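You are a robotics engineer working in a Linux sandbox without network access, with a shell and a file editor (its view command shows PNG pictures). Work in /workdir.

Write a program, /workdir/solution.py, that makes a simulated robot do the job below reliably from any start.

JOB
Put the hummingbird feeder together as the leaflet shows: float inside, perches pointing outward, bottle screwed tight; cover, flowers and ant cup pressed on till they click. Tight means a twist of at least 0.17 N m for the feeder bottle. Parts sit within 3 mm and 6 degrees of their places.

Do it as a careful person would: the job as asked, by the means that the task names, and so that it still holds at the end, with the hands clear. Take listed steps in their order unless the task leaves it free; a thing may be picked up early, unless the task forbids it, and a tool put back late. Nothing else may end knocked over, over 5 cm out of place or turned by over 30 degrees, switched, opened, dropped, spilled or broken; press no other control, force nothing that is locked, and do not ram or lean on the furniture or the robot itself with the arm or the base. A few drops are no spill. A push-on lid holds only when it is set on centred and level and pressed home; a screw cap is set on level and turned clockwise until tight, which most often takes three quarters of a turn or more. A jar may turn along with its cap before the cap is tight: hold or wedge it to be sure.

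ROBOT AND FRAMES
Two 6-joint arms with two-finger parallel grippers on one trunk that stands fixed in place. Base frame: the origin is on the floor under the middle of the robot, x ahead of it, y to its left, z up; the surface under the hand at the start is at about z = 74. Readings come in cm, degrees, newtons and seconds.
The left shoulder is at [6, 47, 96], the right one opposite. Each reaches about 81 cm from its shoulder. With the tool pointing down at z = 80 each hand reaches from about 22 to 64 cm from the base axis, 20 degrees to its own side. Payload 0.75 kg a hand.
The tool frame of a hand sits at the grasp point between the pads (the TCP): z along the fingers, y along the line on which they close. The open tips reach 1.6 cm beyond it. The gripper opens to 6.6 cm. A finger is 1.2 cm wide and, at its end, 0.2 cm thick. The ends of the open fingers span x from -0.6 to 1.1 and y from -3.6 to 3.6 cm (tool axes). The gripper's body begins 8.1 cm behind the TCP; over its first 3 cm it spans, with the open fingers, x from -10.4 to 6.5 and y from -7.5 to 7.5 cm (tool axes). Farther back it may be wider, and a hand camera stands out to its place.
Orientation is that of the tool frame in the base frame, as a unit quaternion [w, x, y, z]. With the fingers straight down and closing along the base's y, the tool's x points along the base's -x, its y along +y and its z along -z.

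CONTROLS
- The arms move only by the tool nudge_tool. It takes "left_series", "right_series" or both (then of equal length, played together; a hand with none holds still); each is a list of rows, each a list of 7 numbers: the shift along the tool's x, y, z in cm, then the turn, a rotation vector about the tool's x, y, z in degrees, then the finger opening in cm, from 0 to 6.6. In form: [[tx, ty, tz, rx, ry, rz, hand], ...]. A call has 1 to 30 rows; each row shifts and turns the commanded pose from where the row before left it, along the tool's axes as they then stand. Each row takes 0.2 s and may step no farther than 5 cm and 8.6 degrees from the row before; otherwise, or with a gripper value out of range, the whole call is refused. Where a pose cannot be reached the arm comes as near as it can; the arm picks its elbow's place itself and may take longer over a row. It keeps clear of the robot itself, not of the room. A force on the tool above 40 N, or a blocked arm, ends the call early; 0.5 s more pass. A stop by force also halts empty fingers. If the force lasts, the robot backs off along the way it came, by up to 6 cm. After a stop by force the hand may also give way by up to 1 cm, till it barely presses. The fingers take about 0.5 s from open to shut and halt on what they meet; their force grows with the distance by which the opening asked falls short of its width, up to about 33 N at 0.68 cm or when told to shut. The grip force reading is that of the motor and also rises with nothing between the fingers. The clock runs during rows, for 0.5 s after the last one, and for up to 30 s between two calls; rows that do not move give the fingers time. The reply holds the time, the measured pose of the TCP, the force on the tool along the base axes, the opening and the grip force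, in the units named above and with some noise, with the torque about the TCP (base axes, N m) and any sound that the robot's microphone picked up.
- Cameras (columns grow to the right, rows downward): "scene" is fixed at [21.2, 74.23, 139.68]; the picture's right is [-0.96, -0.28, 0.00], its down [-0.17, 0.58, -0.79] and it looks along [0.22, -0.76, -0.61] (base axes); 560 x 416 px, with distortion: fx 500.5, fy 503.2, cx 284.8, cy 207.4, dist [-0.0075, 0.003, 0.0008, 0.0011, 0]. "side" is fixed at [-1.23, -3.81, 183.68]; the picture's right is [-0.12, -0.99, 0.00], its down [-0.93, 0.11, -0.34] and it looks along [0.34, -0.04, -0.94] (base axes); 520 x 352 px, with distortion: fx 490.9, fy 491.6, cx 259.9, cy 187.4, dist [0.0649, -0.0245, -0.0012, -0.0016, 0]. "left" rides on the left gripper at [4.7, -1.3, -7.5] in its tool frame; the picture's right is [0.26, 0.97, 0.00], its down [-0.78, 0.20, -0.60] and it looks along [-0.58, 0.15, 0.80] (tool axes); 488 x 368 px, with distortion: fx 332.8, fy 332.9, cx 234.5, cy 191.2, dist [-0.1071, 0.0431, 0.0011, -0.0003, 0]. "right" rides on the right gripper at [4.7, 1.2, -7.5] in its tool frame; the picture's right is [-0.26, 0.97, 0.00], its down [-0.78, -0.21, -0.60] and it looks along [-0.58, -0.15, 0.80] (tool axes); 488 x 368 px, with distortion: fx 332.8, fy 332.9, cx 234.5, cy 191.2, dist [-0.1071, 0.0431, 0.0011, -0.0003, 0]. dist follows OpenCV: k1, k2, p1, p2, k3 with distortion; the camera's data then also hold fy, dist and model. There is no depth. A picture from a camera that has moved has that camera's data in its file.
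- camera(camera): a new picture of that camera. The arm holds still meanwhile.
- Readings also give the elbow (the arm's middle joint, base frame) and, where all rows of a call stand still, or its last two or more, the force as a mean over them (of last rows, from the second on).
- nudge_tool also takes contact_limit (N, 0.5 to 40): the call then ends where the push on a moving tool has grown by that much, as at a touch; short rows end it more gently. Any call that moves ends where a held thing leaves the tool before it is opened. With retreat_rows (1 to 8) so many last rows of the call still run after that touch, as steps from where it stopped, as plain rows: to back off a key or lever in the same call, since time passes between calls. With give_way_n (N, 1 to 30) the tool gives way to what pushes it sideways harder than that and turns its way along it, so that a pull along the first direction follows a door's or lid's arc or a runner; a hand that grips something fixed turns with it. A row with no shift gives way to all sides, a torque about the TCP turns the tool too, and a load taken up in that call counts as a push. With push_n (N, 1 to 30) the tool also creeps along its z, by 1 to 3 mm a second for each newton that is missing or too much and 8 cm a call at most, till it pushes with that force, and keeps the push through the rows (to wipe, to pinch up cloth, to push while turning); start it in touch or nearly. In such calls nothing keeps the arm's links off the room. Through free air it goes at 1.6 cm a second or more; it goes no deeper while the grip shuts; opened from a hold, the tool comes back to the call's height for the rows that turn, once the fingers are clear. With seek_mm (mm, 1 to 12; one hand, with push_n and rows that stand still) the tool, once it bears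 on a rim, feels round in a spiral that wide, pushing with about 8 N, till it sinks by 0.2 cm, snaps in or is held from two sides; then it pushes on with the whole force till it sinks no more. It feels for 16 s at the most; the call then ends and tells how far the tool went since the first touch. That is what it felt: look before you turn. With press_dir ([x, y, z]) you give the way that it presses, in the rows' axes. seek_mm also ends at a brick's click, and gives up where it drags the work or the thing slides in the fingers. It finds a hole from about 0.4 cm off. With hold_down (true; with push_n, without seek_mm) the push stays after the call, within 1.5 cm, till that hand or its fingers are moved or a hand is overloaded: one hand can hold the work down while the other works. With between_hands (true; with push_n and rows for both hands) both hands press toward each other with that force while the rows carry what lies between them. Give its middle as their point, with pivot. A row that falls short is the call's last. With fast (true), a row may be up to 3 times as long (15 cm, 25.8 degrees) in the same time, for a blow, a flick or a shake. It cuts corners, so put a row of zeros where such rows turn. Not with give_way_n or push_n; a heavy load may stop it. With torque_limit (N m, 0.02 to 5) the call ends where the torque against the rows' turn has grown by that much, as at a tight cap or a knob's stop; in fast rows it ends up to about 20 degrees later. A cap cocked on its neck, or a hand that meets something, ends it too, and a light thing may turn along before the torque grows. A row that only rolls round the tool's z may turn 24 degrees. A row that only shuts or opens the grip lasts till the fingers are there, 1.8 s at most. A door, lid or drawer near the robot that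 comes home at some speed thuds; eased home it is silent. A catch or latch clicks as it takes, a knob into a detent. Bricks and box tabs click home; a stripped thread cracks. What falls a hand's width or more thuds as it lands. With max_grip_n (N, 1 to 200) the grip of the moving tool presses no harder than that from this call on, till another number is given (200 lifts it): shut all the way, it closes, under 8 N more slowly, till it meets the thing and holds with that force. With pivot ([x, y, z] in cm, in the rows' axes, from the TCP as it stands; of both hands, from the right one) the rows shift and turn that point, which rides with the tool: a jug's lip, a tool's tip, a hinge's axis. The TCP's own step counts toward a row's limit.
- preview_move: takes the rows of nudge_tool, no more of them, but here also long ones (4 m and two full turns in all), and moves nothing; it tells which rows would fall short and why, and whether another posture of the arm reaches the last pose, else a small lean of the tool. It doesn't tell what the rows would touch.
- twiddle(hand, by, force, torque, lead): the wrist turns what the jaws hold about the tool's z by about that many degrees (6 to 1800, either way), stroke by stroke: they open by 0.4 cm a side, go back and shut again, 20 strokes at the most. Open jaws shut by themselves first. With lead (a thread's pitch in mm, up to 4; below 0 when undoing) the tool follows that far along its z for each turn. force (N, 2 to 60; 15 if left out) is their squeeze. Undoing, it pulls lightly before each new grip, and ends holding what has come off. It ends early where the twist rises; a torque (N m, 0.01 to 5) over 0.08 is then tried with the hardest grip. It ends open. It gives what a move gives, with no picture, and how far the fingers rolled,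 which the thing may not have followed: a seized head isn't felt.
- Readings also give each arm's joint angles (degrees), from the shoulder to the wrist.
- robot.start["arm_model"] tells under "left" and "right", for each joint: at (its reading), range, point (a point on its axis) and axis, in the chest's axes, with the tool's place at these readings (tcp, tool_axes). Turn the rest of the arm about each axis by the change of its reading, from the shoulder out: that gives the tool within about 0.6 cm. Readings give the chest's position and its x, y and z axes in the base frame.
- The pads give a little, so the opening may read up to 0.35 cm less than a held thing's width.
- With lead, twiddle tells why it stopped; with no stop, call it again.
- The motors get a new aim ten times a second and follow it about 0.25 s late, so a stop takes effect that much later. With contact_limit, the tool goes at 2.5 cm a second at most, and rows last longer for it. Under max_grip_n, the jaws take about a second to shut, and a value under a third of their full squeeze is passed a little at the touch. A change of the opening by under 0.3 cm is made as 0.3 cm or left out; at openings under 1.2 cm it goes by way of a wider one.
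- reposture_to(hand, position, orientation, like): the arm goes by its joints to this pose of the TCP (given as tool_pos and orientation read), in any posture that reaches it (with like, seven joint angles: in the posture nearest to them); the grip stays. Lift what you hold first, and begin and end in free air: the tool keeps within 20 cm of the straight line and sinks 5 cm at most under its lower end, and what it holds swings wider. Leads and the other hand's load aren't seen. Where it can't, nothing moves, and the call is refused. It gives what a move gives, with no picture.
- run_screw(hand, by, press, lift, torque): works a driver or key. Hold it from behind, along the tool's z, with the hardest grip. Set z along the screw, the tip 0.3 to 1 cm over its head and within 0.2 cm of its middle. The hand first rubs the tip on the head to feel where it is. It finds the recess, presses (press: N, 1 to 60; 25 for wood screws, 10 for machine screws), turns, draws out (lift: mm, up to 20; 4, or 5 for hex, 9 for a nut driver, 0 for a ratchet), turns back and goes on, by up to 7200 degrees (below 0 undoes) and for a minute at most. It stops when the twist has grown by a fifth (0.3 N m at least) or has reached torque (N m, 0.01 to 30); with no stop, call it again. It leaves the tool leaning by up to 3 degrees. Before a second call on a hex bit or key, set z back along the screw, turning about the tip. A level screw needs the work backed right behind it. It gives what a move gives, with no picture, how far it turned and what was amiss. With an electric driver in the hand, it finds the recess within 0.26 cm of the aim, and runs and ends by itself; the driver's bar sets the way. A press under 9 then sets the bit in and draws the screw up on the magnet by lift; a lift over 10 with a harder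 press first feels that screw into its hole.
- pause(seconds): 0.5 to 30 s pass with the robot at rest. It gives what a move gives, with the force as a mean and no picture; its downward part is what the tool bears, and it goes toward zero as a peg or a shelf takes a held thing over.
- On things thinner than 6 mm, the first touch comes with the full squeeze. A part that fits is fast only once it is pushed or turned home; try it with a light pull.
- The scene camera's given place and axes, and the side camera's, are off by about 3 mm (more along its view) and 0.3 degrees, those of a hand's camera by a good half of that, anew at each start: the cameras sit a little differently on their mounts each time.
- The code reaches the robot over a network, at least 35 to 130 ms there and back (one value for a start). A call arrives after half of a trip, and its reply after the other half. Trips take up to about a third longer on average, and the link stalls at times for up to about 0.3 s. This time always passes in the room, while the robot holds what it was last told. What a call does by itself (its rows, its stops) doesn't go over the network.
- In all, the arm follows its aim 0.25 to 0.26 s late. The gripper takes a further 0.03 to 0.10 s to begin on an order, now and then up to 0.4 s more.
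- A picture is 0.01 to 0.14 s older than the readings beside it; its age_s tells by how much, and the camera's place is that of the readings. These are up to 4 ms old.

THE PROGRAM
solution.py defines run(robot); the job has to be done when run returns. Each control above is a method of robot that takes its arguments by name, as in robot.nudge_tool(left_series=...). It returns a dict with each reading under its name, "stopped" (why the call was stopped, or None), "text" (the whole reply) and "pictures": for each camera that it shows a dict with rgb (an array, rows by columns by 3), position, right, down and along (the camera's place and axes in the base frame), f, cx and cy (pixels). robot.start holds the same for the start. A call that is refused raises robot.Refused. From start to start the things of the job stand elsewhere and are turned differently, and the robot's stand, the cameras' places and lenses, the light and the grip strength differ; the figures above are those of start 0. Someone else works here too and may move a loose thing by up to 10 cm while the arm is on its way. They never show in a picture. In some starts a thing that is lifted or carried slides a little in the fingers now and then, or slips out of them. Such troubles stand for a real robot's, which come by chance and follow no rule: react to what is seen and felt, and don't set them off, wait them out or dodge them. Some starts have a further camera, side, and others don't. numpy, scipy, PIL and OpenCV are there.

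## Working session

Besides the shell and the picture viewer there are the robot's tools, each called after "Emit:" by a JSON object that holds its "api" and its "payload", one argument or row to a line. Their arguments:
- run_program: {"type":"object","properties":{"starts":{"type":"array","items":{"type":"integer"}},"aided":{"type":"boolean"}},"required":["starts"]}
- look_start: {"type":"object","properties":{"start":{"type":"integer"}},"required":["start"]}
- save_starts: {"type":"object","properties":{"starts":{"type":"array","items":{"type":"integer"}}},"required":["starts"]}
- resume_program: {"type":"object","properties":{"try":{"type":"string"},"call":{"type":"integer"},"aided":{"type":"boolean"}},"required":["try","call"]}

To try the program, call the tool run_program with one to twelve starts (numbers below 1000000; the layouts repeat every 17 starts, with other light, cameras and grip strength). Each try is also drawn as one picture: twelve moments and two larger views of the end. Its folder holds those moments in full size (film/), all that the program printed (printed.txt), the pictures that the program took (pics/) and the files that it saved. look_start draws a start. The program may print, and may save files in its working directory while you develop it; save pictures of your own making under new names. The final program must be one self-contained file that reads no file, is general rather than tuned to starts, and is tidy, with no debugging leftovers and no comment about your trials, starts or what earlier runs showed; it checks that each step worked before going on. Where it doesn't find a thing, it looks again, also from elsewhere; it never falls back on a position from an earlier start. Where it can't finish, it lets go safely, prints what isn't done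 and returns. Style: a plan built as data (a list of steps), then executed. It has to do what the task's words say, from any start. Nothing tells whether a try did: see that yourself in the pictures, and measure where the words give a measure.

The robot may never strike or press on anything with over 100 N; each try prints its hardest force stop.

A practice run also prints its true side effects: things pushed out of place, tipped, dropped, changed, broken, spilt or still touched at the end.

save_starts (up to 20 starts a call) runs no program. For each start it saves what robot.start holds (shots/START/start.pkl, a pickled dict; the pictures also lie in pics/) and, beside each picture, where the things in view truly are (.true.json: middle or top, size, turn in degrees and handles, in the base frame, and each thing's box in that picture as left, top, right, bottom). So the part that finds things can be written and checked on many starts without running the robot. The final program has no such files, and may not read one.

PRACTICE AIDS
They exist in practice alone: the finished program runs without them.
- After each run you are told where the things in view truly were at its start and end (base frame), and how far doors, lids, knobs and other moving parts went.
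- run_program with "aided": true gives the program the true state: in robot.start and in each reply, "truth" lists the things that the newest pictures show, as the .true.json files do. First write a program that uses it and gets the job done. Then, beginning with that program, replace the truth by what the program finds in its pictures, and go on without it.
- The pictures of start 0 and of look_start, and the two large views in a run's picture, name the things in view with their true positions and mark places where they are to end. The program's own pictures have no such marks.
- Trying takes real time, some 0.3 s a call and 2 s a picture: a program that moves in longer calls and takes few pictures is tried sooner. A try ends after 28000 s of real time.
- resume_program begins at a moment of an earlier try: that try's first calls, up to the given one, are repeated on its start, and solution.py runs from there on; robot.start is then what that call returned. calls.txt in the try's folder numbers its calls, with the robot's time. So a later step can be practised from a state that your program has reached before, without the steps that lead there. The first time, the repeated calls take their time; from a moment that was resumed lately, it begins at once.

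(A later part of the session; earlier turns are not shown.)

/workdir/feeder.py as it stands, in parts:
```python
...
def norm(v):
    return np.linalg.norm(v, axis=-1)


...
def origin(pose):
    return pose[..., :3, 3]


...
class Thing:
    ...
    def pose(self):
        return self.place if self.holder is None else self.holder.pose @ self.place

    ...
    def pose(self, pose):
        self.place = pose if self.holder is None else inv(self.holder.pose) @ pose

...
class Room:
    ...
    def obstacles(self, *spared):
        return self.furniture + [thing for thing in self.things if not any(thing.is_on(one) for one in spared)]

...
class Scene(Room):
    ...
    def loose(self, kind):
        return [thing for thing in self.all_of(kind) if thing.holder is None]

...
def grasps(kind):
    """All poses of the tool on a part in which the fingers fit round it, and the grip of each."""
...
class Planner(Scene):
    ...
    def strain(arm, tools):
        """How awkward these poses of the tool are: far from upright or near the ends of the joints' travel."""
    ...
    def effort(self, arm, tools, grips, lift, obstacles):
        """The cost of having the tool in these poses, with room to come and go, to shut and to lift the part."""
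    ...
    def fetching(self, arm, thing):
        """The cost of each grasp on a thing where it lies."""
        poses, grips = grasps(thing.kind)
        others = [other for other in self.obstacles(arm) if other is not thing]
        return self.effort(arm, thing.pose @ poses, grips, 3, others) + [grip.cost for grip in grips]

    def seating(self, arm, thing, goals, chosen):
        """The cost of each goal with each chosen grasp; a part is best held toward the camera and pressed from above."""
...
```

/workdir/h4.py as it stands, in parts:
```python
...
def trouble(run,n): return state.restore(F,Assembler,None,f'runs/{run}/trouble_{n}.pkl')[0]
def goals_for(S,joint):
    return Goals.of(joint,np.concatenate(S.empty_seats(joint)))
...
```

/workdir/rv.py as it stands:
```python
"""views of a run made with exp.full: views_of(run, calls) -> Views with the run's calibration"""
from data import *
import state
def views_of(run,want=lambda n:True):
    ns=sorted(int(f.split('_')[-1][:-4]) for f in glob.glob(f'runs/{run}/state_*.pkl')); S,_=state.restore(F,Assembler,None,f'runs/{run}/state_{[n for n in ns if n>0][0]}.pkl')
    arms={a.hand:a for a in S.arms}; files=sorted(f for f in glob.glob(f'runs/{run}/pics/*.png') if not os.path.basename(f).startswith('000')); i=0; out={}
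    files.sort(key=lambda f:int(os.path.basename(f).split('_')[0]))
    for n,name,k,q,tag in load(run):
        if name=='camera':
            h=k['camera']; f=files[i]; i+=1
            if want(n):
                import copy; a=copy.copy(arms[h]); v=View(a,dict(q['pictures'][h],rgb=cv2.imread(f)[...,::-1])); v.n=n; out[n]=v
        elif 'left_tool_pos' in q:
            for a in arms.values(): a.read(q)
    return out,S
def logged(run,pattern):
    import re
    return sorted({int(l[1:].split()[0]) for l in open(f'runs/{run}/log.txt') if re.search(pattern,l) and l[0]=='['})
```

```bash
cd /workdir && cat src/10_parts.py src/20_arm.py; cat h4.py; cat exp.py
```

```text
# ---------------------------------------------------------------- the parts

@dataclass(eq=False)
class Grip:
    """A place to pinch a part: the fingers close through `centre` along one of the `axes`.

    Their tips reach `depth` past it, from any side in steps of `step` degrees.
    A grip that is not `firm` serves to carry a part, but not to push it into its seat.
    """
    centre: tuple
    axes: list
    width: float
    depth: float
    cost: float = 0.0
    step: float = 7.5
    firm: bool = True

    @property
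    def gap(self):
        return min(self.width + (1.3 if self.firm else 0.9), OPEN)


@dataclass(eq=False)
class Kind:
    """What a kind of thing looks like, how it can lie and how it can be held.

    `rests` are the turns in which it lies on a table, the usual one first; `topples` pairs further
    turns in which it may be let go with those in which it then comes to rest.
    """
    name: str
    colour: str
    solids: list
    count: int = 1
    symmetry: int = 0
    patches: dict = field(default_factory=dict)
    rests: list = field(default_factory=lambda: [np.eye(4)])
    topples: list = field(default_factory=list)
    grips: list = field(default_factory=list)
    bulk: list = None

    def __post_init__(self):
        self.looks = Shape(self.solids)
        self.bulk = Shape(self.bulk or self.solids)
        steady = [rest for rest in self.rests if apply(rest, self.bulk.points)[:, 2].max() < 8]
        self.drops = [(rest, rest) for rest in steady] + self.topples


ANY_WAY = list(about_z(24)[:12, :3, 1])
LUGS = around(box((5.7, 8.4), (-0.89, 0.89), (0, 1.8)), 4)

BASE = Kind(
    'base', 'red', [lathe((5.96, 0), (5.99, 2.6), sides=64)] + LUGS, symmetry=4,
    patches={'dark': around(box((7.07, 7.94), (-0.435, 0.435), [1.8]), 4)},
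    bulk=[lathe((5.9, 0), (5.9, 0.3)), lathe((0.2, 0), (0.2, 2.6))] + LUGS
    + around(box((5.6, 5.98), (-1.15, 1.15), (0, 2.6)), 16))

FLOAT_ASLANT = turn(Y, 132.8)
FLOAT = Kind(
    'float', 'white', [lathe((1.9, 0), (2.1, 0.2), (2.1, 0.33)), lathe((0.74, 0.3), (0.74, 1.8))],
    patches={'dark': [lathe((0.4, 1.76), sides=24)]},
    rests=[np.eye(4), FLOAT_ASLANT, turn(Y, 180)],
    topples=[(turn(Y, 35), np.eye(4)), (turn(Y, 60), np.eye(4)), (turn(Y, 110), FLOAT_ASLANT)],
    grips=[Grip((0, 0, 1.3), ANY_WAY, 1.45, 0.55), Grip((0, 0, 0.25), ANY_WAY, 4.2, 0.55, cost=2, firm=False)])

COVER = Kind(
    'cover', 'red', [lathe((6.2, 0.75), (6.2, 1.07), sides=64), lathe((1.95, 0.7), (1.95, 3.0)),
                     lathe((5.55, 0), (5.55, 0.7), sides=64)], symmetry=4,
    patches={'dark': around(lathe((0.414, 1.07), sides=24) + 4.3 * X, 4)},
    grips=[Grip((0, 0, 2.3), ANY_WAY, 3.9, 0.7)])

FLOWER_DOWN = turn(Y, 68) @ turn(Z, 36)
FLOWER = Kind(
    'flower', 'yellow', [lathe((0.72, 0.92), (0.72, 2.4), sides=16), lathe((0.34, 0), (0.39, 0.1), (0.39, 1), sides=16)]
    + around(lathe((0.58, 2.12), (0.58, 2.47), sides=16) + 0.725 * X, 5), count=4, symmetry=5,
    patches={'dark': [lathe((0.19, 2.5), sides=16)]},
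    rests=[np.eye(4), FLOWER_DOWN, turn(Y, 180)],
    topples=[(turn(Y, 30) @ FLOWER_DOWN, FLOWER_DOWN)],
    grips=[Grip((0, 0, 2.3), list(about_z(10)[:5, :3, 0]), 2.48, 0.6),
           Grip((0, 0, 2.3), list(about_z(10)[:5, :3, 1]), 2.54, 0.6, cost=0.5),
           Grip((0, 0, 1.35), list(about_z(10)[:5, :3, 1]), 1.42, 0.35, cost=2, firm=False)])

NOSE_DOWN, NOSE_UP, ON_SIDE = turn(Y, 37.8), turn(Y, -90), turn(Y, -17) @ turn(X, [90, -90])
PERCH = Kind(
    'perch', 'green', [bevelled((-0.68, 0.68), (-0.68, 0.68), (-0.8, 0.8), 0.07),
                       bevelled((-0.39, 0.39), (-0.39, 0.39), (-2.3, 0), 0.05),
                       apply(shift(0.32 * Z) @ turn(Y, 90), lathe((0.205, 0), (0.205, 3.31), sides=12)),
                       apply(shift([3.31, 0, 0.32]) @ turn(X, 90), lathe((0.21, -1.5), (0.21, 1.5), sides=12))],
    count=4, symmetry=1,
    rests=[NOSE_DOWN, turn(X, 180), NOSE_UP, *ON_SIDE],
    topples=[(turn(Y, pitch), NOSE_DOWN) for pitch in (10, -14, 60)] + [(turn(Y, -112), NOSE_UP)],
    grips=[Grip((0, 0, 0), [Y], 1.3, 0.5, step=5),
           Grip((0, 0, 0), [Y], 1.3, 0.1, cost=1, step=10, firm=False),
           Grip((0, 0, -1.65), [X, Y], 0.75, 0.25, cost=2, step=10, firm=False),
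           Grip((1.9, 0, 0.32), list(turn(X, np.arange(0, 180, 15))[:, :3, 1]), 0.4, 0.4, cost=3.5, step=15, firm=False)])

BOTTLE = Kind(
    'bottle', 'pink', [lathe((1.15, 2.1), (2.28, 3.34), (2.58, 3.95), (2.58, 10.8), (2.25, 11.34), (1.47, 11.7))],
    patches={'red': [lathe((1.57, 11.58), (1.57, 11.68)), lathe((0.48, 11.7), (0.48, 12.68), sides=16)],
             'white': [lathe((1.24, 0), (1.24, 2.1))]},
    bulk=[lathe((1.4, 2.25), (2.6, 3.6), (2.6, 11.2), (1.55, 11.8)), lathe((1.27, 0), (1.27, 2.3)),
          lathe((0.46, 11.7), (0.46, 12.7))],
    rests=[np.eye(4), turn(Y, 90)],
    grips=[Grip((0, 0, height), ANY_WAY, 5.2, 0.9) for height in (7.0, 8.5, 10.0)])

CUP = Kind(
    'ant cup', 'red', [lathe((2.3, 0), (2.3, 1.86))],
    bulk=[lathe((2.3, 0), (2.3, 1.86)), lathe((0.9, 0), (0.9, 2.4), (0.6, 3.2), (0.1, 3.7))],
    rests=[np.eye(4), turn(Y, 141), turn(Y, 90)],
    topples=[(turn(Y, 45), np.eye(4))],
    grips=[Grip((0, 0, 1.1), ANY_WAY, 4.6, 0.6)])


def covered_base(seat):
    """The base with the cover pressed on in this pose, as one kind of thing."""
    def seated(solids):
        return [apply(seat, solid) for solid in solids]

    return Kind('feeder', 'red', BASE.solids + seated(COVER.solids[:2]), symmetry=4,
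                patches={'dark': BASE.patches['dark'] + seated(COVER.patches['dark'] + [lathe((1.35, 3.0))])},
                grips=[Grip(apply(seat, np.array(grip.centre))[0], grip.axes, grip.width, grip.depth) for grip in COVER.grips])


PARTS = [BASE, COVER, BOTTLE, CUP, FLOWER, PERCH, FLOAT]

BLOCKS = [Kind('block', 'tan', [box((-length / 2, length / 2), (-width / 2, width / 2), (0, height))], symmetry=2)
          for length, width, height in ((20, 7, 1.8), (16, 4, 1.6), (7, 7, 1.8))]


@dataclass(eq=False)
class Joint:
    """How a kind of part is put on.

    It may sit in any of the `seats`, which are given on the base or on the cover, in any of `spins` turns;
    it goes `depth` deep and is pressed with `force` newtons at the most.
    """
    kind: Kind
    seats: np.ndarray
    spins: int
    depth: float
    force: float
    clicks: bool = False
    on_cover: bool = False

    def has_entered(self, height):
        return height < max(self.depth - 0.4, 0.6 * self.depth)


FLOAT_ON_PIN = Joint(FLOAT, shift([0.4 * Z]), 24, 2.2, 0)
COVER_ON_BASE = Joint(COVER, shift([2.02 * Z]), 4, 0.65, 32, clicks=True)
FLOWER_IN_COVER = Joint(FLOWER, about_z(4) @ shift([4.3, 0, 0.15]), 20, 0.92, 27, clicks=True, on_cover=True)
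PERCH_IN_LUG = Joint(PERCH, about_z(4) @ shift([7.5, 0, 2.57]), 1, 1.52, 10)
BOTTLE_IN_NECK = Joint(BOTTLE, shift([3.95 * Z]), 24, 1.07, 5)
CUP_ON_STUD = Joint(CUP, shift([14.86 * Z]), 24, 1.0, 32, clicks=True)


class Thing:
    """A thing in the room. Its place is kept relative to what holds it: a hand, a part, or nothing."""

    def __init__(self, kind, pose):
        self.kind, self.holder, self.place, self.lost = kind, None, pose, False

    @property
    def pose(self):
        return self.place if self.holder is None else self.holder.pose @ self.place

    @pose.setter
    def pose(self, pose):
        self.place = pose if self.holder is None else inv(self.holder.pose) @ pose

    @property
    def centre(self):
        return apply(self.pose, self.kind.looks.centre)[0]

    @property
    def lies_oddly(self):
        return self.kind is not BOTTLE and angle_between(self.pose[2, :3], self.kind.rests[0][2, :3]) > 15

    def give_to(self, holder):
        pose, self.holder = self.pose, holder
        self.pose = pose

    def is_on(self, other):
        return self is other or self.holder is other or isinstance(self.holder, Thing) and self.holder.is_on(other)

    def distance(self, points):
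        return self.kind.bulk.distance(apply(inv(self.pose), points))


def fixture(name, xs, ys, zs, pose=np.eye(4)):
    return Thing(Kind(name, None, [box(xs, ys, zs)]), pose)
# ---------------------------------------------------------------- the arms

LINKS = [(Z, (0, 0, 0)), (Y, (6, 0, 30)), (Y, (0, 0, 30)), (Z, (0, 0, 0)), (Y, (0, 0, 0)), (Z, (0, 0, 20))]
JOINT_LOW = np.array([-120, -70, 22, -165, 14, -168])
JOINT_HIGH = np.array([120, 66, 160, 165, 120, 168])
DOWN = turn(Y, 180)
PAD = np.array([0.28, 0, 1.55])
STIFFNESS = np.array([5, 4.9, 7.5, 5, 7, 5])
JERKY = np.array([0, 0, 0.5, 0.5, 0, 0.5])
CALIBRATION_SPREAD = np.repeat([2.5, 2.5, 0.15, 0.2, 0.05], 3)


def finger(gap, side, z):
    """Cross-section of a finger at this z of the tool."""
    root = np.clip((PAD[2] - z) / 6.05, 0, 1)
    across = gap / 2 + np.array([0.25 * root, 0.25 + 2.45 * root])
    return grid(np.linspace(-0.3 - 0.75 * root, 0.87 + 1.25 * root, 3), side * across, [z])


HAND_BODY = np.vstack([
    grid((-3.5, -1, 1.5), np.linspace(-7.5, 7.5, 7), (-10.8, -8.1)),
    grid((3.8, 6.5), (-2.5, 0, 2.5), (-10, -6.5)),
    grid((-10.4, -8.2, -6), (-2.4, 2.4), (-11, -8.5)),
    grid((-13.5, -10, -6), (-2.4, 2.4), (-16, -11.3)),
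    grid((-4, 0, 4), (-4, 4), (-23, -20, -17, -14))])


@cache
def finger_points(gap):
    levels = (*np.linspace(1.6, -2, 11), -2.6, -3.4, -4.5, -6.2)
    return np.vstack([finger(gap, side, z) for side in (-1, 1) for z in levels])


class Arm:
    """One arm with its hand camera.

    Joint angles are always those that the motors read. `error` holds what separates them from the
    truth: six joint offsets, the camera's shift and turn on its mount, and a shift of the shoulder.
    """

    def __init__(self, robot, hand):
        self.robot, self.hand = robot, hand
        self.side = 1 if hand == 'left' else -1
        self.shoulder = np.array([6, 47 * self.side, 96.0])
        self.mount = pose_from(np.array([[0.256 * self.side, 0.9666, 0], [-0.776, 0.205 * self.side, -0.5965],
                                         [-0.5765, 0.1525 * self.side, 0.8026]]), [4.7, -1.25 * self.side, -7.57])
        lens = robot.start['pictures'][hand]
        self.lens = np.array([[lens['f'], 0, lens['cx']], [0, lens['fy'], lens['cy']], [0, 0, 1]])
        self.picture_size = np.array(lens['rgb'].shape[1::-1])
        self.cast = np.ones(3, np.float32)
        self.error, self.strained, self.tip = np.zeros(15), np.zeros(6), PAD
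        self.sounds = Counter()
        self.read(robot.start)
        self.opening = min(self.gap, OPEN)
        self.aim = self.q - np.mean(self.play(self.q), 0)

    # kinematics

    def chain(self, q):
        """The nominal frames of the six joints and of the tool."""
        frames = [shift(self.shoulder)]
        for (axis, link), angle in zip(LINKS, np.moveaxis(q, -1, 0)):
            frames.append(frames[-1] @ turn(axis, angle) @ shift(link))
        return frames

    def angles(self, pose):
        """The nominal joint angles for a pose of the tool; NaN where it is out of reach."""
        wrist = origin(pose) - 20 * axis_of(pose) - self.shoulder
        upper, bend, span = np.hypot(6, 30), np.arctan2(6, 30), norm(wrist)
        with np.errstate(invalid='ignore'):
            lean = np.arctan2(norm(wrist[..., :2]), wrist[..., 2]) - np.arccos((36 + span ** 2) / (2 * upper * span))
            elbow = np.pi - np.arccos((upper ** 2 + 900 - span ** 2) / (60 * upper))
        arm = np.degrees([np.arctan2(wrist[..., 1], wrist[..., 0]), lean - bend, elbow + bend])
        hand = turn(Y, -np.nan_to_num(arm[1] + arm[2])) @ turn(Z, -arm[0]) @ pose
        rest = np.degrees([np.arctan2(hand[..., 1, 2], hand[..., 0, 2]), np.arccos(np.clip(hand[..., 2, 2], -1, 1)),
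                           np.arctan2(hand[..., 2, 1], -hand[..., 2, 0])])
        return np.moveaxis(np.concatenate([arm, rest]), 0, -1)

    def tool(self, q):
        return shift(self.error[12:]) @ self.chain(q + self.error[:6])[-1]

    def solve(self, pose):
        """The readings at which the tool truly has this pose; NaN where it is out of reach."""
        q = self.angles(shift(-self.error[12:]) @ pose) - self.error[:6]
        return np.where(((q > JOINT_LOW) & (q < JOINT_HIGH)).all(-1)[..., None], q, np.nan)

    @property
    def pose(self):
        return self.tool(self.q)

    @property
    def eye(self):
        """The camera's pose in the tool's frame."""
        return self.mount @ shift(self.error[6:9]) @ rot(self.error[9:12])

    def error_effects(self, q, point):
        """How each entry of `error` shifts and turns a point that rides with the camera."""
        frames = self.chain(q + self.error[:6])
        camera = frames[-1] @ self.eye
        hinges = [(frame[:3, :3] @ axis, origin(frame)) for frame, (axis, _) in zip(frames, LINKS)]
        hinges += [(axis, origin(camera)) for axis in camera[:3, :3].T]
        turns = [np.r_[np.radians(np.cross(axis, point - at)), axis] for axis, at in hinges]
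        shifts = [np.r_[axis, 0, 0, 0] for axis in (*camera[:3, :3].T, X, Y, Z)]
        return np.array(turns[:6] + shifts[:3] + turns[6:] + shifts[3:]).T

    # motion

    @staticmethod
    def play(q):
        """How far each joint rests from its aim after rising and after falling: sag and friction."""
        reach = 30.6 * np.sin(np.radians(q[1] + 11.3)) + 30 * np.sin(np.radians(q[1] + q[2])) - 26
        return (np.array([-0.09, 0.25 + 0.01 * reach, 0.0, -0.13, -0.14, -0.1]),
                np.array([0.09, 1.0 + 0.043 * reach, 0.7, 0.13, 0.14, 0.1]))

    def read(self, reply):
        w, x, y, z = reply[self.hand + '_orientation']
        tool = pose_from(Rotation.from_quat([x, y, z, w]).as_matrix().T, reply[self.hand + '_tool_pos'])
        self.q = self.angles(tool)
        self.gap = reply[self.hand + '_finger_gap']
        self.force, self.torque = (np.array(reply[self.hand + name]) for name in ('_force', '_ft_torque'))
        self.reply = reply

    def send(self, rows, **options):
        """Plays rows of six numbers with the present finger opening."""
        series = [[float(value) for value in (*row, self.opening)] for row in rows]
        self.read(self.robot.nudge_tool(**{self.hand + '_series': series}, **options))
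        self.aim = np.clip(self.aim, *(self.q + self.strained - self.play(self.q)[::-1]))
        self.sounds.update(str(self.reply.get('heard')).split(', '))
        return self.reply

    def insist(self, rows):
        """Plays rows that have to run to their end."""
        reply = self.send(rows)
        if reply['stopped'] or any('out of reach' in key for key in reply):
            self.aim = self.q - np.mean(self.play(self.q), 0)
            raise Trouble(f"the {self.hand} arm was stopped: {reply['stopped'] or 'out of reach'}")

    def follow(self, path, stride=4.0):
        """Moves through the postures of a path, aiming past each by the play of the joints."""
        aims, at, heading = [self.aim], self.q, np.zeros(6)
        for q in path:
            moving = np.abs(q - at) > 0.03
            heading, at = np.where(moving, np.sign(q - at), heading), np.where(moving, q, at)
            last, aim = aims[-1], np.where(moving, q - np.where(heading > 0, *self.play(q)), aims[-1])
            if not heading[1]:
                aim[1] = q[1] - np.mean(self.play(q), 0)[1]
            poses = self.chain(np.linspace(last, aim, 9))[-1]
            travel = 8 * twist_to(poses[:-1], poses[1:])
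            count = max(norm(travel[:, :3]).max() / stride, norm(travel[:, 3:]).max() / 8, np.abs(aim - last).max() / 9)
            aims += list(np.linspace(last, aim, int(count) + 2)[1:])
        poses = self.chain(np.array(aims))[-1]
        steps = inv(poses[:-1]) @ poses[1:]
        rows = np.c_[origin(steps), rotvec(steps)]
        self.strained = np.zeros(6)
        for first in range(0, len(rows), 30):
            self.aim = aims[min(first + 30, len(rows))]
            self.insist(rows[first:first + 30])
        self.aim = np.where(heading != 0, self.q - np.where(heading > 0, *self.play(self.q)), self.aim)

    def line(self, goal):
        """Postures along the straight way of the tool to a pose."""
        travel = twist_to(self.pose, goal)
        count = int(max(norm(travel[:3]), norm(travel[3:]) / 4)) + 1
        return self.solve(twisted(self.pose, np.outer(np.arange(1, count + 1) / count, travel)))

    def slide(self, goal):
        path = self.line(goal)
        if np.isnan(path).any():
            raise Trouble(f'the {self.hand} arm cannot reach that far')
        self.follow(path)

    def retreat(self, goal):
        """Slides toward a pose as far as the arm reaches."""
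        path = self.line(goal)
        if np.isfinite(path[0, 0]):
            self.follow(path[np.isfinite(path[:, 0]).cumprod() > 0])

    def finely(self, goal, spared=JERKY):
        """A posture for a goal close by that spares the joints which move in jerks."""
        q = self.solve(goal)
        if np.isnan(q).any():
            raise Trouble(f'the {self.hand} arm cannot reach that far')
        posture = np.where(np.abs(q - self.q) < spared, self.q, q)
        for joints, axes in (([0, 1, 4], [0, 1, 2]), ([0, 4], [0, 1])):
            tip = apply(self.tool(posture), self.tip)[0]
            slopes, miss = self.error_effects(posture, tip)[np.ix_(axes, joints)], (apply(goal, self.tip)[0] - tip)[axes]
            posture[joints] += slopes.T @ np.linalg.solve(slopes @ slopes.T + 0.004 * np.eye(len(axes)), miss)
            if not -0.5 < posture[1] - self.q[1] < 0.05:
                break
            posture[1] = self.q[1]
        return posture

    def miss(self, goal):
        return apply(goal, self.tip)[0] - apply(self.pose, self.tip)[0]

    def settle(self, goal, tolerance):
        """Corrects the place of the tip by the readings: sideways to this tolerance, in height only roughly."""
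        for _ in range(5):
            miss = self.miss(goal)
            level = -0.2 < miss[2] < 0.35
            if level and norm(miss[:2]) < tolerance:
                return
            self.follow([self.finely(shift(-miss[2] * level * Z) @ goal, 2.5 * JERKY)])

    def aim_at(self, aim):
        poses = self.chain(np.linspace(self.aim, aim, 3))[-1]
        steps = inv(poses[:-1]) @ poses[1:]
        self.insist(np.c_[origin(steps), rotvec(steps)])
        self.aim = aim

    def yielding(self, force, torque):
        """How far the soft joints give under this force and torque at the tip."""
        slopes = self.error_effects(self.q, apply(self.pose, self.tip)[0])[:, :6]
        return np.r_[force * np.degrees(0.01), torque] @ slopes / STIFFNESS

    def lean(self, goal, force):
        """Aims at a pose close by in such a way that the tool presses down with this light force if it is held there.

        Only the loaded joints are aimed further; a plain aim beyond the pose would tilt the wrist.
        """
        q = self.finely(goal)
        rising, falling = self.play(q)
        resting = np.clip(q - self.aim + self.strained, rising, falling)
        play = np.where(np.abs(q - self.q) < 0.03, resting, np.where(q > self.q, rising, falling))
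        play[1] = rising[1]
        self.strained = self.yielding(-force * Z, np.zeros(3))
        self.aim_at(q - play + self.strained)

    def press(self, force, steps=1):
        """Steps toward a straight push of this force: the arm gives way to all else that it feels, except a twist."""
        for _ in range(steps):
            lever = (origin(self.pose) - apply(self.pose, self.tip)[0]) / 100
            change = 0.7 * self.yielding(self.force - force * Z, (self.torque + np.cross(lever, self.force)) * [1, 1, 0])
            self.aim_at(self.aim + change)
            self.strained = self.aim - self.q + np.mean(self.play(self.q), 0)

    def grip(self, opening):
        self.opening = float(np.clip(opening, 0, OPEN))
        self.send(np.zeros((1, 6)))
from rv import *
import time
def trouble(run,n): return state.restore(F,Assembler,None,f'runs/{run}/trouble_{n}.pkl')[0]
def goals_for(S,joint):
    return Goals.of(joint,np.concatenate(S.empty_seats(joint)))
tl=lambda T:round(angle_between(axis_of(T),-Z))
def desc(m): return '%.1f '%m.cost+(f'{m.arm.hand} w{m.grip.width} tilts {tl(m.thing.pose@m.grasp)},{tl(m.goal@m.grasp)} to {origin(m.goal)} up {m.goal[2,:3]}' if m.arm else '')
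def at(run,n): return state.restore(F,Assembler,None,f'runs/{run}/state_{n}.pkl')[0]
"""helpers for experiments on the robot"""
import os; os.environ['OMP_NUM_THREADS']=os.environ['OPENBLAS_NUM_THREADS']='1'
import sys; sys.path.insert(0,'/workdir')
from dev import *
import feeder as F, state, traceback
from feeder import *
def show(v,g=.7): return np.uint8(np.clip(255*(np.maximum(v.image,0)/255)**g,0,255)).copy()
def overlay(im,v,pose,solids,col=(0,255,255)):
    p,n=v.outline(pose,solids)
    for x,y in project(v.lens,p):
        if 0<=y<im.shape[0]-1 and 0<=x<im.shape[1]-1: im[int(round(y)),int(round(x))]=col
def instrument(cls,P):
    """log calls of the main methods; save overlays of each picture with the state after it was used"""
    os.makedirs('ov',exist_ok=True); last=[]
    def draw(S):
        if last:
            v,n=last[0]; im=show(v)
            for t in S.things:
                if t.kind not in BLOCKS and norm(t.centre-origin(v.camera))<45 and apply(inv(v.camera),t.centre)[0,2]>3:
                    pose=v.arm.tool(v.q)@inv(v.arm.pose)@t.pose if t.is_on(v.arm) else t.pose
                    for sol in [t.kind.solids]+list(t.kind.patches.values()): overlay(im,v,pose,sol,(255,0,255) if t.is_on(v.arm) else (0,255,255))
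            cv2.imwrite('ov/%03d.png'%n,im[...,::-1])
    def err(th):
        name={'feeder':'base'}.get(th.kind.name,th.kind.name); ts=[t for t in P.truth or [] if NAMES.get(t['name'])==name]
        if not ts: return ''
        c=apply(th.pose,np.array({'perch':[1.4,0,-.75],'bottle':[0,0,6.35],'ant cup':[0,0,1.9],'base':[0,0,1.3]}.get(name,th.kind.looks.centre)))[0]
        t=min(ts,key=lambda t:norm(c-t['centre'])); return 'ERR %s tilt %.0f/%s'%((c-t['centre']).round(1),angle_between(axis_of(th.pose),Z),t['tilt'])
    def wrap(name):
        f=getattr(cls,name)
        def g(S,*a,**k):
            th=next((x for x in a if isinstance(x,Thing)),None); before=th.pose if th else None
            r=f(S,*a,**k)
            if name=='photograph': last[:]=[(r,P.n)]; draw(S)
            elif name=='search': F.SCORE='score %.2f share %.2f pts %d'%(r.score,r.share,r.points)
            elif name in('next_move','better_site'):
                m=r; tl=lambda T:round(angle_between(axis_of(T),-Z))
                P.note('MOVE',name,'%.1f'%m.cost,*((m.thing.kind.name,m.arm.hand,'w',m.grip.width,'tilts',tl(m.thing.pose@m.grasp),tl(m.goal@m.grasp),'from',m.thing.centre,'up',m.thing.pose[2,:3],'to',origin(m.goal),'RELAY' if m.rest is not None else '') if m.arm else ()))
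            else:
                P.note(name,th.kind.name,r if name in('locate','sits') else '%.2f/%d'%(r.share,r.points),twist_to(before,th.pose),F.SCORE if name=='locate' else F.LAST if name=='sits' else '',err(th)); draw(S)
            return r
        setattr(cls,name,g)
    for n in ('photograph','locate','measure_held','sits','search','next_move','better_site'): wrap(n)
    F.SCORE=F.LAST=''; ofit=F.fit
    def fit(*a,**k):
        m=ofit(*a,**k); F.LAST='share %.2f pts %d'%(m.share,m.points); return m
    F.fit=fit
    osink=cls.sink; oaim=Arm.aim_at; trace=[]
    def aim_at(s,aim):
        oaim(s,aim)
        if trace: trace.append('%.2f,%.2f,%.2f/%.0f,%.0f,%.0f'%(*(-s.miss(trace[0])),*s.force))
    Arm.aim_at=aim_at
    def sink(arm,home,joint):
        trace[:]=[home]
        try: r=osink(arm,home,joint); P.note('SINK %.2f snapped %d'%r,' '.join(trace[1:])); return r
        finally: trace.clear()
    cls.sink=staticmethod(sink); ostroke=cls.stroke
    def stroke(S,arm):
        r=ostroke(S,arm); P.note('STROKE %.0f %.2f z %.2f'%(*r,arm.pose[2,3])); return r
    cls.stroke=stroke; ogrip=Arm.grip
    def grip(s,o):
        ogrip(s,o)
        if o==0: P.note('grip',s.hand,s.gap,s.force,s.reply[s.hand+'_grasp_force'])
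    Arm.grip=grip
    osend=Arm.send
    def send(s,rows,**k):
        r=osend(s,rows,**k)
        odd={a:b for a,b in r.items() if not a.startswith(('left_','right_','chest','left joints allow','right joints allow')) and a not in('text','pictures','clock','truth','stops so far') and not a.startswith('stopped in') and b is not None}
        if odd and odd!={'heard':'snap'}: P.note('  send',s.hand,len(rows),{a:(np.round(b,2) if a=='press_dir' else b) for a,b in k.items()},'gap',s.gap,'F',r[s.hand+'_force'],'T',r[s.hand+'_ft_torque'],odd)
        return r
    Arm.send=send
def rel(S,thing):
    """thing in the feeder's frame"""
    T=inv(S.feeder.pose)@thing.pose; return np.r_[origin(T),rotvec(T)]
def checkpoint(S,P,name,extra=None):
    state.save(F,S,f'state_{P.n}.pkl',extra); P.note('CHECKPOINT',name,P.n)

def resumed(cls,P,run,n):
    S,extra=state.restore(F,cls,P,f'/workdir/runs/{run}/state_{n}.pkl'); P.n=n; return S,extra

def full(robot,resume=None,first=None):
    """the plan with checkpoints; resume=(run,call)"""
    P=Proxy(robot); instrument(Assembler,P); S=Assembler(P); i0=0
    if resume: S,i0=resumed(Assembler,P,*resume)
    def pr(*a): P.note('PRINT',*a)
    F.print=pr; count=[]; osucc=F.succeeds
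    def succeeds(robot,action,*a):
        r=osucc(robot,action,*a)
        if not r:
            state.save(F,S,f'trouble_{P.n}.pkl',i); count.append(i)
            if count.count(i)>3 or P.clock>1500: raise RuntimeError('enough')
        return r
    F.succeeds=succeeds
    try:
        for i,step in list(enumerate(PLAN))[i0 if first is None else first:]:
            P.note('STEP',i,step.name); state.save(F,S,f'state_{P.n}.pkl',i)
            if not carry_out(P,S,step): P.note('FAILED'); print('FAILED',step.name); carry_out(P,S,PLAN[-1]); return
            if i==0: P.note('found',[(t.kind.name[:3],*t.centre[:2].round().tolist()) for t in S.things])
        P.note('DONE'); print('done')
    except Exception: P.note(traceback.format_exc()); print('CRASH',PLAN[i].name,traceback.format_exc()[-60:])
```

```bash
cd /workdir && cat lg.sh; ls runs/033_start45/*.pkl | tr '\n' ' '; ./lg.sh 033_start45 0 500 "STEP|MOVE|PRINT" 220 | tail -50; python k6.py 33
```

```text
#!/bin/sh
# lg.sh run from to [pattern] [width]
awk -v a=$2 -v b=$3 '{n=substr($1,2)+0; if ($0 ~ /^\[/) ok=(n>=a && n<=b); if (ok) print}' runs/$1/log.txt | grep -E "${4:-.}" | sed -E 's/ cpu=[0-9]+//; s/  +/ /g; s/\[ /[/g; s/ \]/]/g' | cut -c1-${5:-150}
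runs/033_start45/calls.pkl runs/033_start45/state_0.pkl runs/033_start45/state_105.pkl runs/033_start45/state_140.pkl runs/033_start45/state_178.pkl runs/033_start45/state_208.pkl runs/033_start45/state_256.pkl runs/033_start45/state_338.pkl runs/033_start45/state_359.pkl runs/033_start45/state_394.pkl runs/033_start45/state_426.pkl runs/033_start45/state_463.pkl runs/033_start45/state_70.pkl runs/033_start45/trouble_468.pkl runs/033_start45/trouble_472.pkl runs/033_start45/trouble_476.pkl runs/033_start45/trouble_480.pkl [0 t=0] STEP 0 find the parts
[70 t=116] STEP 1 set the float on its pin
[70 t=116] MOVE next_move 0.9 float left w 1.45 tilts 0 0 from [35.63 27.13 74.9] up [-0. -0. 1.] to [38.67 2.08 74.38] 
[105 t=160] STEP 2 press the cover on
[105 t=160] MOVE next_move 0.5 cover left w 3.9 tilts 7 7 from [31.64 43.62 75.55] up [0. -0. 1.] to [38.72 1.92 76.01] 
[140 t=202] STEP 3 stand the feeder where the flowers reach it
[140 t=202] MOVE better_site -4.7 feeder right w 3.9 tilts 7 7 from [38.73 1.99 76.56] up [-0. -0. 1.] to [35.2 2.6 74.] 
[140 t=202] STEP 4 press flower 1 on
[140 t=202] MOVE next_move 0.2 flower left w 2.48 tilts 0 0 from [23.67 3.48 75.23] up [0. -0. 1.] to [35.73 5.07 76.22] 
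[149 t=229] MOVE next_move 0.2 flower left w 2.48 tilts 0 0 from [37.4 19.13 75.23] up [0. -0. 1.] to [35.73 5.07 76.22] 
[178 t=265] STEP 5 press flower 2 on
[178 t=265] MOVE next_move 0.5 flower left w 2.48 tilts 0 0 from [25.72 23.6 75.23] up [0. 0. 1.] to [41.88 5.03 76.22] 
[208 t=296] STEP 6 press flower 3 on
[208 t=296] MOVE next_move 1.1 flower left w 2.48 tilts 7 7 from [56.59 41.75 75.23] up [0. -0. 1.] to [35.8 -1.12 76.22] 
[256 t=350] STEP 7 press flower 4 on
[256 t=350] MOVE next_move 23.9 flower left w 1.42 tilts 0 0 from [30.57 3.42 75.2] up [-0. -0. -1.] to [36.1 16.48 76.47] RELAY
[279 t=386] MOVE next_move 18.5 flower left w 1.42 tilts 37 45 from [36.1 16.32 75.2] up [-0.01 0. -1.] to [36.61 17.51 75.49] RELAY
[302 t=417] MOVE next_move 6.8 flower left w 2.54 tilts 38 30 from [36.64 17.22 74.76] up [-0.75 0.55 0.38] to [41.78 -1.24 76.21] 
[338 t=462] STEP 8 stand the feeder where the other parts reach it
[338 t=462] MOVE better_site -12.8 feeder right w 3.9 tilts 8 7 from [39. 1.58 76.6] up [-0. 0. 1.] to [50.2 -46.4 74.] 
[359 t=505] STEP 9 set perch 1 in, pointing outward
[359 t=505] MOVE next_move 1.7 perch right w 1.3 tilts 23 15 from [35.16 -40.04 74.56] up [-0.61 0. 0.79] to [50.19 -38.86 76.45] 
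[394 t=544] STEP 10 set perch 2 in, pointing outward
[394 t=544] MOVE next_move 1.8 perch right w 1.3 tilts 28 10 from [52.89 -26.92 74.56] up [-0.61 -0. 0.79] to [49.86 -53.75 76.52] 
[426 t=579] STEP 11 set perch 3 in, pointing outward
[426 t=579] MOVE next_move 2.4 perch right w 1.3 tilts 23 15 from [38.26 -23.62 74.56] up [-0.61 -0. 0.79] to [42.6 -46.3 76.49] 
[431 t=587] MOVE next_move 2.3 perch right w 1.3 tilts 15 5 from [37.56 -23.55 75.15] up [-0.18 -0. 0.98] to [42.6 -46.3 76.49] 
[463 t=616] STEP 12 set perch 4 in, pointing outward
[463 t=616] MOVE next_move inf
[468 t=626] MOVE better_site inf
[468 t=626] PRINT no hand can bring the perch to its place
[468 t=626] MOVE next_move inf
[472 t=632] MOVE better_site inf
[472 t=632] PRINT no hand can bring the perch to its place
[472 t=632] MOVE next_move inf
[476 t=640] MOVE better_site inf
[476 t=640] PRINT no hand can bring the perch to its place
[476 t=640] MOVE next_move inf
[480 t=647] MOVE better_site inf
[480 t=647] PRINT no hand can bring the perch to its place
033_start32 643 right R 43 z-axis [ 0.01  0.   -1.  ] y-axis [-0.96  0.27 -0.01] snap
     -9 dp [0. 0. 0.] drot [0. 0. 0.] F [-0.78 -0.49 -0.4 ] T [0.03 0.06 0.  ] 4.47
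     -1 dp [ 0.04 -0.04 -0.11] drot [-0.14 -0.47 -0.16] F [-0.53 -0.36 18.3 ] T [-0.09 -0.    0.01] 4.47
     0 dp [ 0.   -0.03 -0.21] drot [-0.09 -0.31 -0.16] F [-0.02 -0.41 20.1 ] T [-0.07 -0.12  0.  ] 4.47
033_start33 668 right R 43 z-axis [-0.02 -0.01 -1.  ] y-axis [-0.86  0.51  0.01] snap
     -8 dp [0. 0. 0.] drot [0. 0. 0.] F [-0.41 -1.24  2.1 ] T [-0.02  0.09 -0.02] 4.36
     -1 dp [ 0.02  0.   -0.31] drot [-0.02 -0.26 -0.09] F [-1.31 -0.29 16.7 ] T [-0.06  0.04 -0.02] 4.36
     0 dp [-0.05  0.   -0.4 ] drot [-0.06 -0.15  0.  ] F [ 0.51  0.8  21.1 ] T [-0.12  0.24 -0.03] 4.36
033_start38 646 right R 60 z-axis [ 0.14 -0.04 -0.99] y-axis [ 0.09  1.   -0.03] snap
     -7 dp [0. 0. 0.] drot [0. 0. 0.] F [ 2.71 -0.19  3.6 ] T [-0.07  0.1   0.01] 4.38
     -1 dp [ 0.12  0.   -0.06] drot [-0.11 -0.6   0.11] F [-1.81 -0.31 14.8 ] T [0.   0.14 0.  ] 4.38
     0 dp [ 0.07  0.01 -0.14] drot [-0.26 -0.39  0.25] F [ 0.58  0.01 20.  ] T [-0.07  0.29  0.03] 4.38
033_start40 773 right R 53 z-axis [ 0.19  0.14 -0.97] y-axis [ 0.52 -0.86 -0.02] snap
     -7 dp [0. 0. 0.] drot [0. 0. 0.] F [-0.57  0.82  0.9 ] T [-0.02  0.02  0.01] 4.38
     -1 dp [ 0.04  0.04 -0.44] drot [ 0.1  -0.6  -0.03] F [-1.23 -0.85 16.9 ] T [-0.02 -0.03  0.01] 4.38
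     0 dp [ 0.03  0.04 -0.53] drot [ 0.07 -0.63  0.29] F [-1.8  -0.03 17.  ] T [-0.18 -0.33 -0.05] 4.38
033_start43 645 left R 44 z-axis [ 0.03 -0.02 -1.  ] y-axis [-0.75 -0.67 -0.01] snap
     -8 dp [0. 0. 0.] drot [0. 0. 0.] F [-0.83  0.24  3.5 ] T [0.01 0.07 0.  ] 4.34
     -1 dp [-0.04  0.   -0.05] drot [-0.05 -0.69 -0.32] F [-0.3  -0.11 17.9 ] T [-0.01 -0.06 -0.02] 4.34
     0 dp [-0.07 -0.02 -0.15] drot [-0.05 -0.57 -0.16] F [-0.84  0.74 19.1 ] T [-0.1  -0.03 -0.07] 4.34
033_start44 658 right R 52 z-axis [ 0.42  0.25 -0.87] y-axis [ 0.56 -0.83  0.03] snap
     -8 dp [0. 0. 0.] drot [0. 0. 0.] F [-1.19  0.16  2.  ] T [-0.03  0.04  0.02] 4.47
     -1 dp [ 0.17  0.03 -0.04] drot [ 0.2  -1.12 -0.54] F [-0.3   0.66 16.4 ] T [ 0.03 -0.13 -0.03] 4.47
     0 dp [ 0.17  0.   -0.11] drot [ 0.22 -0.9  -0.5 ] F [-2.27  0.95 22.9 ] T [-0.01 -0.18 -0.02] 4.47
033_start47 809 right R 55 z-axis [-0.08 -0.31 -0.95] y-axis [-0.85  0.52 -0.09] snap
     -4 dp [0. 0. 0.] drot [0. 0. 0.] F [-3.35  0.24  5.7 ] T [ 0.06  0.08 -0.01] 4.38
     -1 dp [-0.    0.01 -0.03] drot [-0.21 -0.06  0.33] F [-2.69 -0.66 14.7 ] T [0.05 0.09 0.  ] 4.38
     0 dp [-0.08  0.02 -0.12] drot [-0.22  0.05  0.26] F [ 2.81 -0.95 20.  ] T [ 0.14  0.26 -0.03] 4.38
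033_start52 639 right R 43 z-axis [-0.05  0.02 -1.  ] y-axis [ 0.96 -0.26 -0.05] snap
     -8 dp [0. 0. 0.] drot [0. 0. 0.] F [ 1.07 -0.23  0.5 ] T [ 0.06  0.06 -0.05] 4.36
     -1 dp [ 0.05 -0.04 -0.28] drot [-0.12 -0.47 -0.  ] F [ 0.17 -0.14 15.9 ] T [ 0.   -0.12  0.  ] 4.36
     0 dp [ 0.05 -0.05 -0.34] drot [-0.07 -0.31  0.08] F [-0.56  0.23 18.6 ] T [-0.06 -0.4  -0.01] 4.36
033_start54 666 right R 62 z-axis [ 0.24  0.02 -0.97] y-axis [0.05 1.   0.04] snap
     -4 dp [0. 0. 0.] drot [0. 0. 0.] F [-4.6   0.27  5.2 ] T [0.06 0.01 0.  ] 4.35
     -1 dp [ 0.   -0.01 -0.04] drot [-0.11 -0.36  0.04] F [-5.2 -0.1 15.9] T [ 0.02  0.01 -0.02] 4.35
     0 dp [-0.02 -0.02 -0.13] drot [0. 0. 0.] F [-4.42  0.35 17.2 ] T [ 0.25 -0.09  0.09] 4.35
```

```bash
cd /workdir && ls runs/033_start45/ runs/033_start45/film | head -80; cat dev.py | head -80
```

```text
runs/033_start45/:
calls.pkl
calls.txt
film
film.png
log.txt
ov
pics
printed.txt
solution.py
state_0.pkl
state_105.pkl
state_140.pkl
state_178.pkl
state_208.pkl
state_256.pkl
state_338.pkl
state_359.pkl
state_394.pkl
state_426.pkl
state_463.pkl
state_70.pkl
trouble_468.pkl
trouble_472.pkl
trouble_476.pkl
trouble_480.pkl

runs/033_start45/film:
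00_0s.png
01_29s.png
02_59s.png
03_92s.png
04_127s.png
05_158s.png
06_219s.png
07_279s.png
08_345s.png
09_427s.png
10_529s.png
11_647s.png
"""development helpers: logging proxy, truth"""
import pickle, time, sys, os, json, numpy as np
import cv2; cv2.setNumThreads(1)
np.set_printoptions(precision=2,suppress=True,linewidth=200)
class Proxy:
    def __init__(s,robot):
        s.robot=robot; s.start=robot.start; s.Refused=robot.Refused; s.n=0; s.log=[]; s.truth=robot.start.get('truth'); s.clock=robot.start.get('clock',0); s.tag=''
        s.f=open('calls.pkl','wb'); s.t=open('log.txt','w'); s.last=robot.start
    def note(s,*a):
        print(f'[{s.n} t={s.clock:.0f} cpu={time.process_time():.0f}]',*a,file=s.t,flush=True)
    def __getattr__(s,name):
        f=getattr(s.robot,name)
        def call(**k):
            r=f(**k); s.n+=1; s.clock=r.get('clock',s.clock)
            if 'truth' in r and r['truth'] and name=='camera': s.truth=r['truth']
            if 'left_tool_pos' in r: s.last=r
            q={a:b for a,b in r.items() if a!='pictures'}
            q['pictures']={c:{a:b for a,b in p.items() if a!='rgb'} for c,p in r.get('pictures',{}).items()}
            pickle.dump((s.n,name,k,q,s.tag),s.f); s.f.flush(); return r
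        return call
def load(run):
    out=[]; f=open(f'/workdir/runs/{run}/calls.pkl','rb')
    while True:
        try: out.append(pickle.load(f))
        except EOFError: return out
NAMES={'feeder base':'base','feeder float':'float','feeder cover':'cover','feeder flower':'flower','feeder perch':'perch','feeder bottle':'bottle','ant cup':'ant cup'}
def truth_pose(F,t):
    kind={k.name:k for k in F.PARTS}[NAMES[t['name']]]
    R=F.turn(F.Z,t['yaw'])@F.turn(F.Y,t['tilt']); c={'perch':[1.4,0,-.85],'bottle':[0,0,6.35],'ant cup':[0,0,1.9]}.get(kind.name,kind.looks.centre)
    return kind,F.shift(t['centre'])@R@F.shift(-np.array(c,float))
```

View /workdir/runs/033_start45/film/11_647s.png

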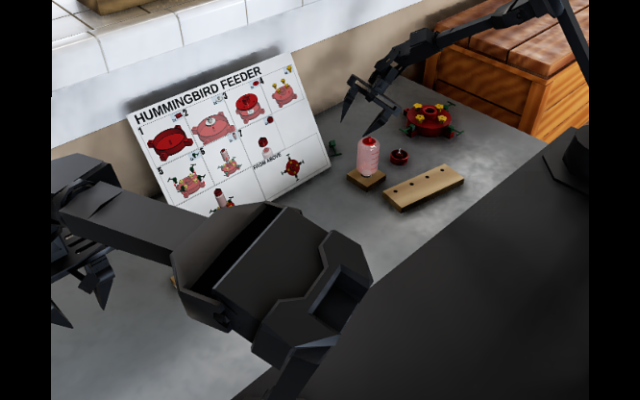

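```bash
cd /workdir && cat > c1.py <<'E'
from h4 import *
S=trouble('033_start45',480)
for t in S.things: print(t.kind.name,t.centre,t.pose[2,:3],t.pose[:2,0],t.lost,t.holder is not None)
print(origin(S.leaflet.pose),S.table)
p=S.loose(PERCH)[0]
poses,grips=grasps(PERCH)
G=goals_for(S,PERCH_IN_LUG)
firm=np.flatnonzero([g.firm for g in grips])
for arm in S.arms:
    f=S.fetching(arm,p); print(arm.hand,'fetch',np.sort(f)[:5],'seat',np.sort(S.seating(arm,p,G,firm).ravel())[:5])
    for t in S.things+S.furniture[2:]:
        if t is p or norm(t.centre-p.centre)>30: continue
        others=[o for o in S.obstacles(arm) if o is not p and o is not t]
        c=S.effort(arm,p.pose@poses,grips,3,others)
        print('   without',t.kind.name,np.sort(c)[:2])
    print('  strain',np.sort(S.strain(arm,p.pose@poses))[:4])
E
python c1.py
```

```text
feeder [ 50.09 -46.34  76.4 ] [ 0. -0.  1.] [ 1.   -0.01] False False
bottle [ 45.55 -15.4   80.9 ] [ 0. -0.  1.] [1.   0.02] False False
ant cup [ 45.01 -27.41  74.93] [-0. -0.  1.] [ 1.   -0.01] False False
flower [ 50.08 -50.68  77.3 ] [0. 0. 1.] [ 0.8 -0.6] False True
flower [ 54.36 -46.48  77.31] [0. 0. 1.] [-0.32 -0.95] False True
flower [ 45.74 -46.33  77.29] [-0.  0.  1.] [-0.6 -0.8] False True
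flower [ 50.08 -42.06  77.29] [-0.  0.  1.] [-0.96 -0.29] False True
perch [ 50.18 -37.42  75.7 ] [-0. -0.  1.] [0.01 1.  ] False True
perch [ 50.   -55.26  75.72] [0. 0. 1.] [-0.01 -1.  ] False True
perch [ 59.89 -17.74  74.12] [-0.61  0.    0.79] [-0.74  0.29] False False
perch [ 41.17 -46.25  75.69] [-0.  0.  1.] [-1.    0.01] False True
block [47.74 29.29 74.83] [ 0. -0.  1.] [-0.01  1.  ] False False
block [ 45.47 -15.37  74.88] [-0. -0.  1.] [-0.01 -1.  ] False False
block [ 33.34 -22.76  74.87] [-0.  0.  1.] [0.17 0.99] False False
[55.6  8.4 74. ] [[ 21.2 -64.4]
 [ 75.6  72.8]]
left fetch [inf inf inf inf inf] seat [inf inf inf inf inf]
   without bottle [inf inf]
   without ant cup [inf inf]
   without flower [inf inf]
   without flower [inf inf]
   without perch [inf inf]
   without block [inf inf]
   without block [inf inf]
   without leaflet [inf inf]
  strain [inf inf inf inf]
right fetch [inf inf inf inf inf] seat [1.68  inf  inf  inf  inf]
   without bottle [2.73  inf]
   without ant cup [inf inf]
   without flower [inf inf]
   without flower [inf inf]
   without perch [inf inf]
   without block [inf inf]
   without block [inf inf]
   without leaflet [2.81  inf]
  strain [0.4  0.85 0.87 0.87]
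```

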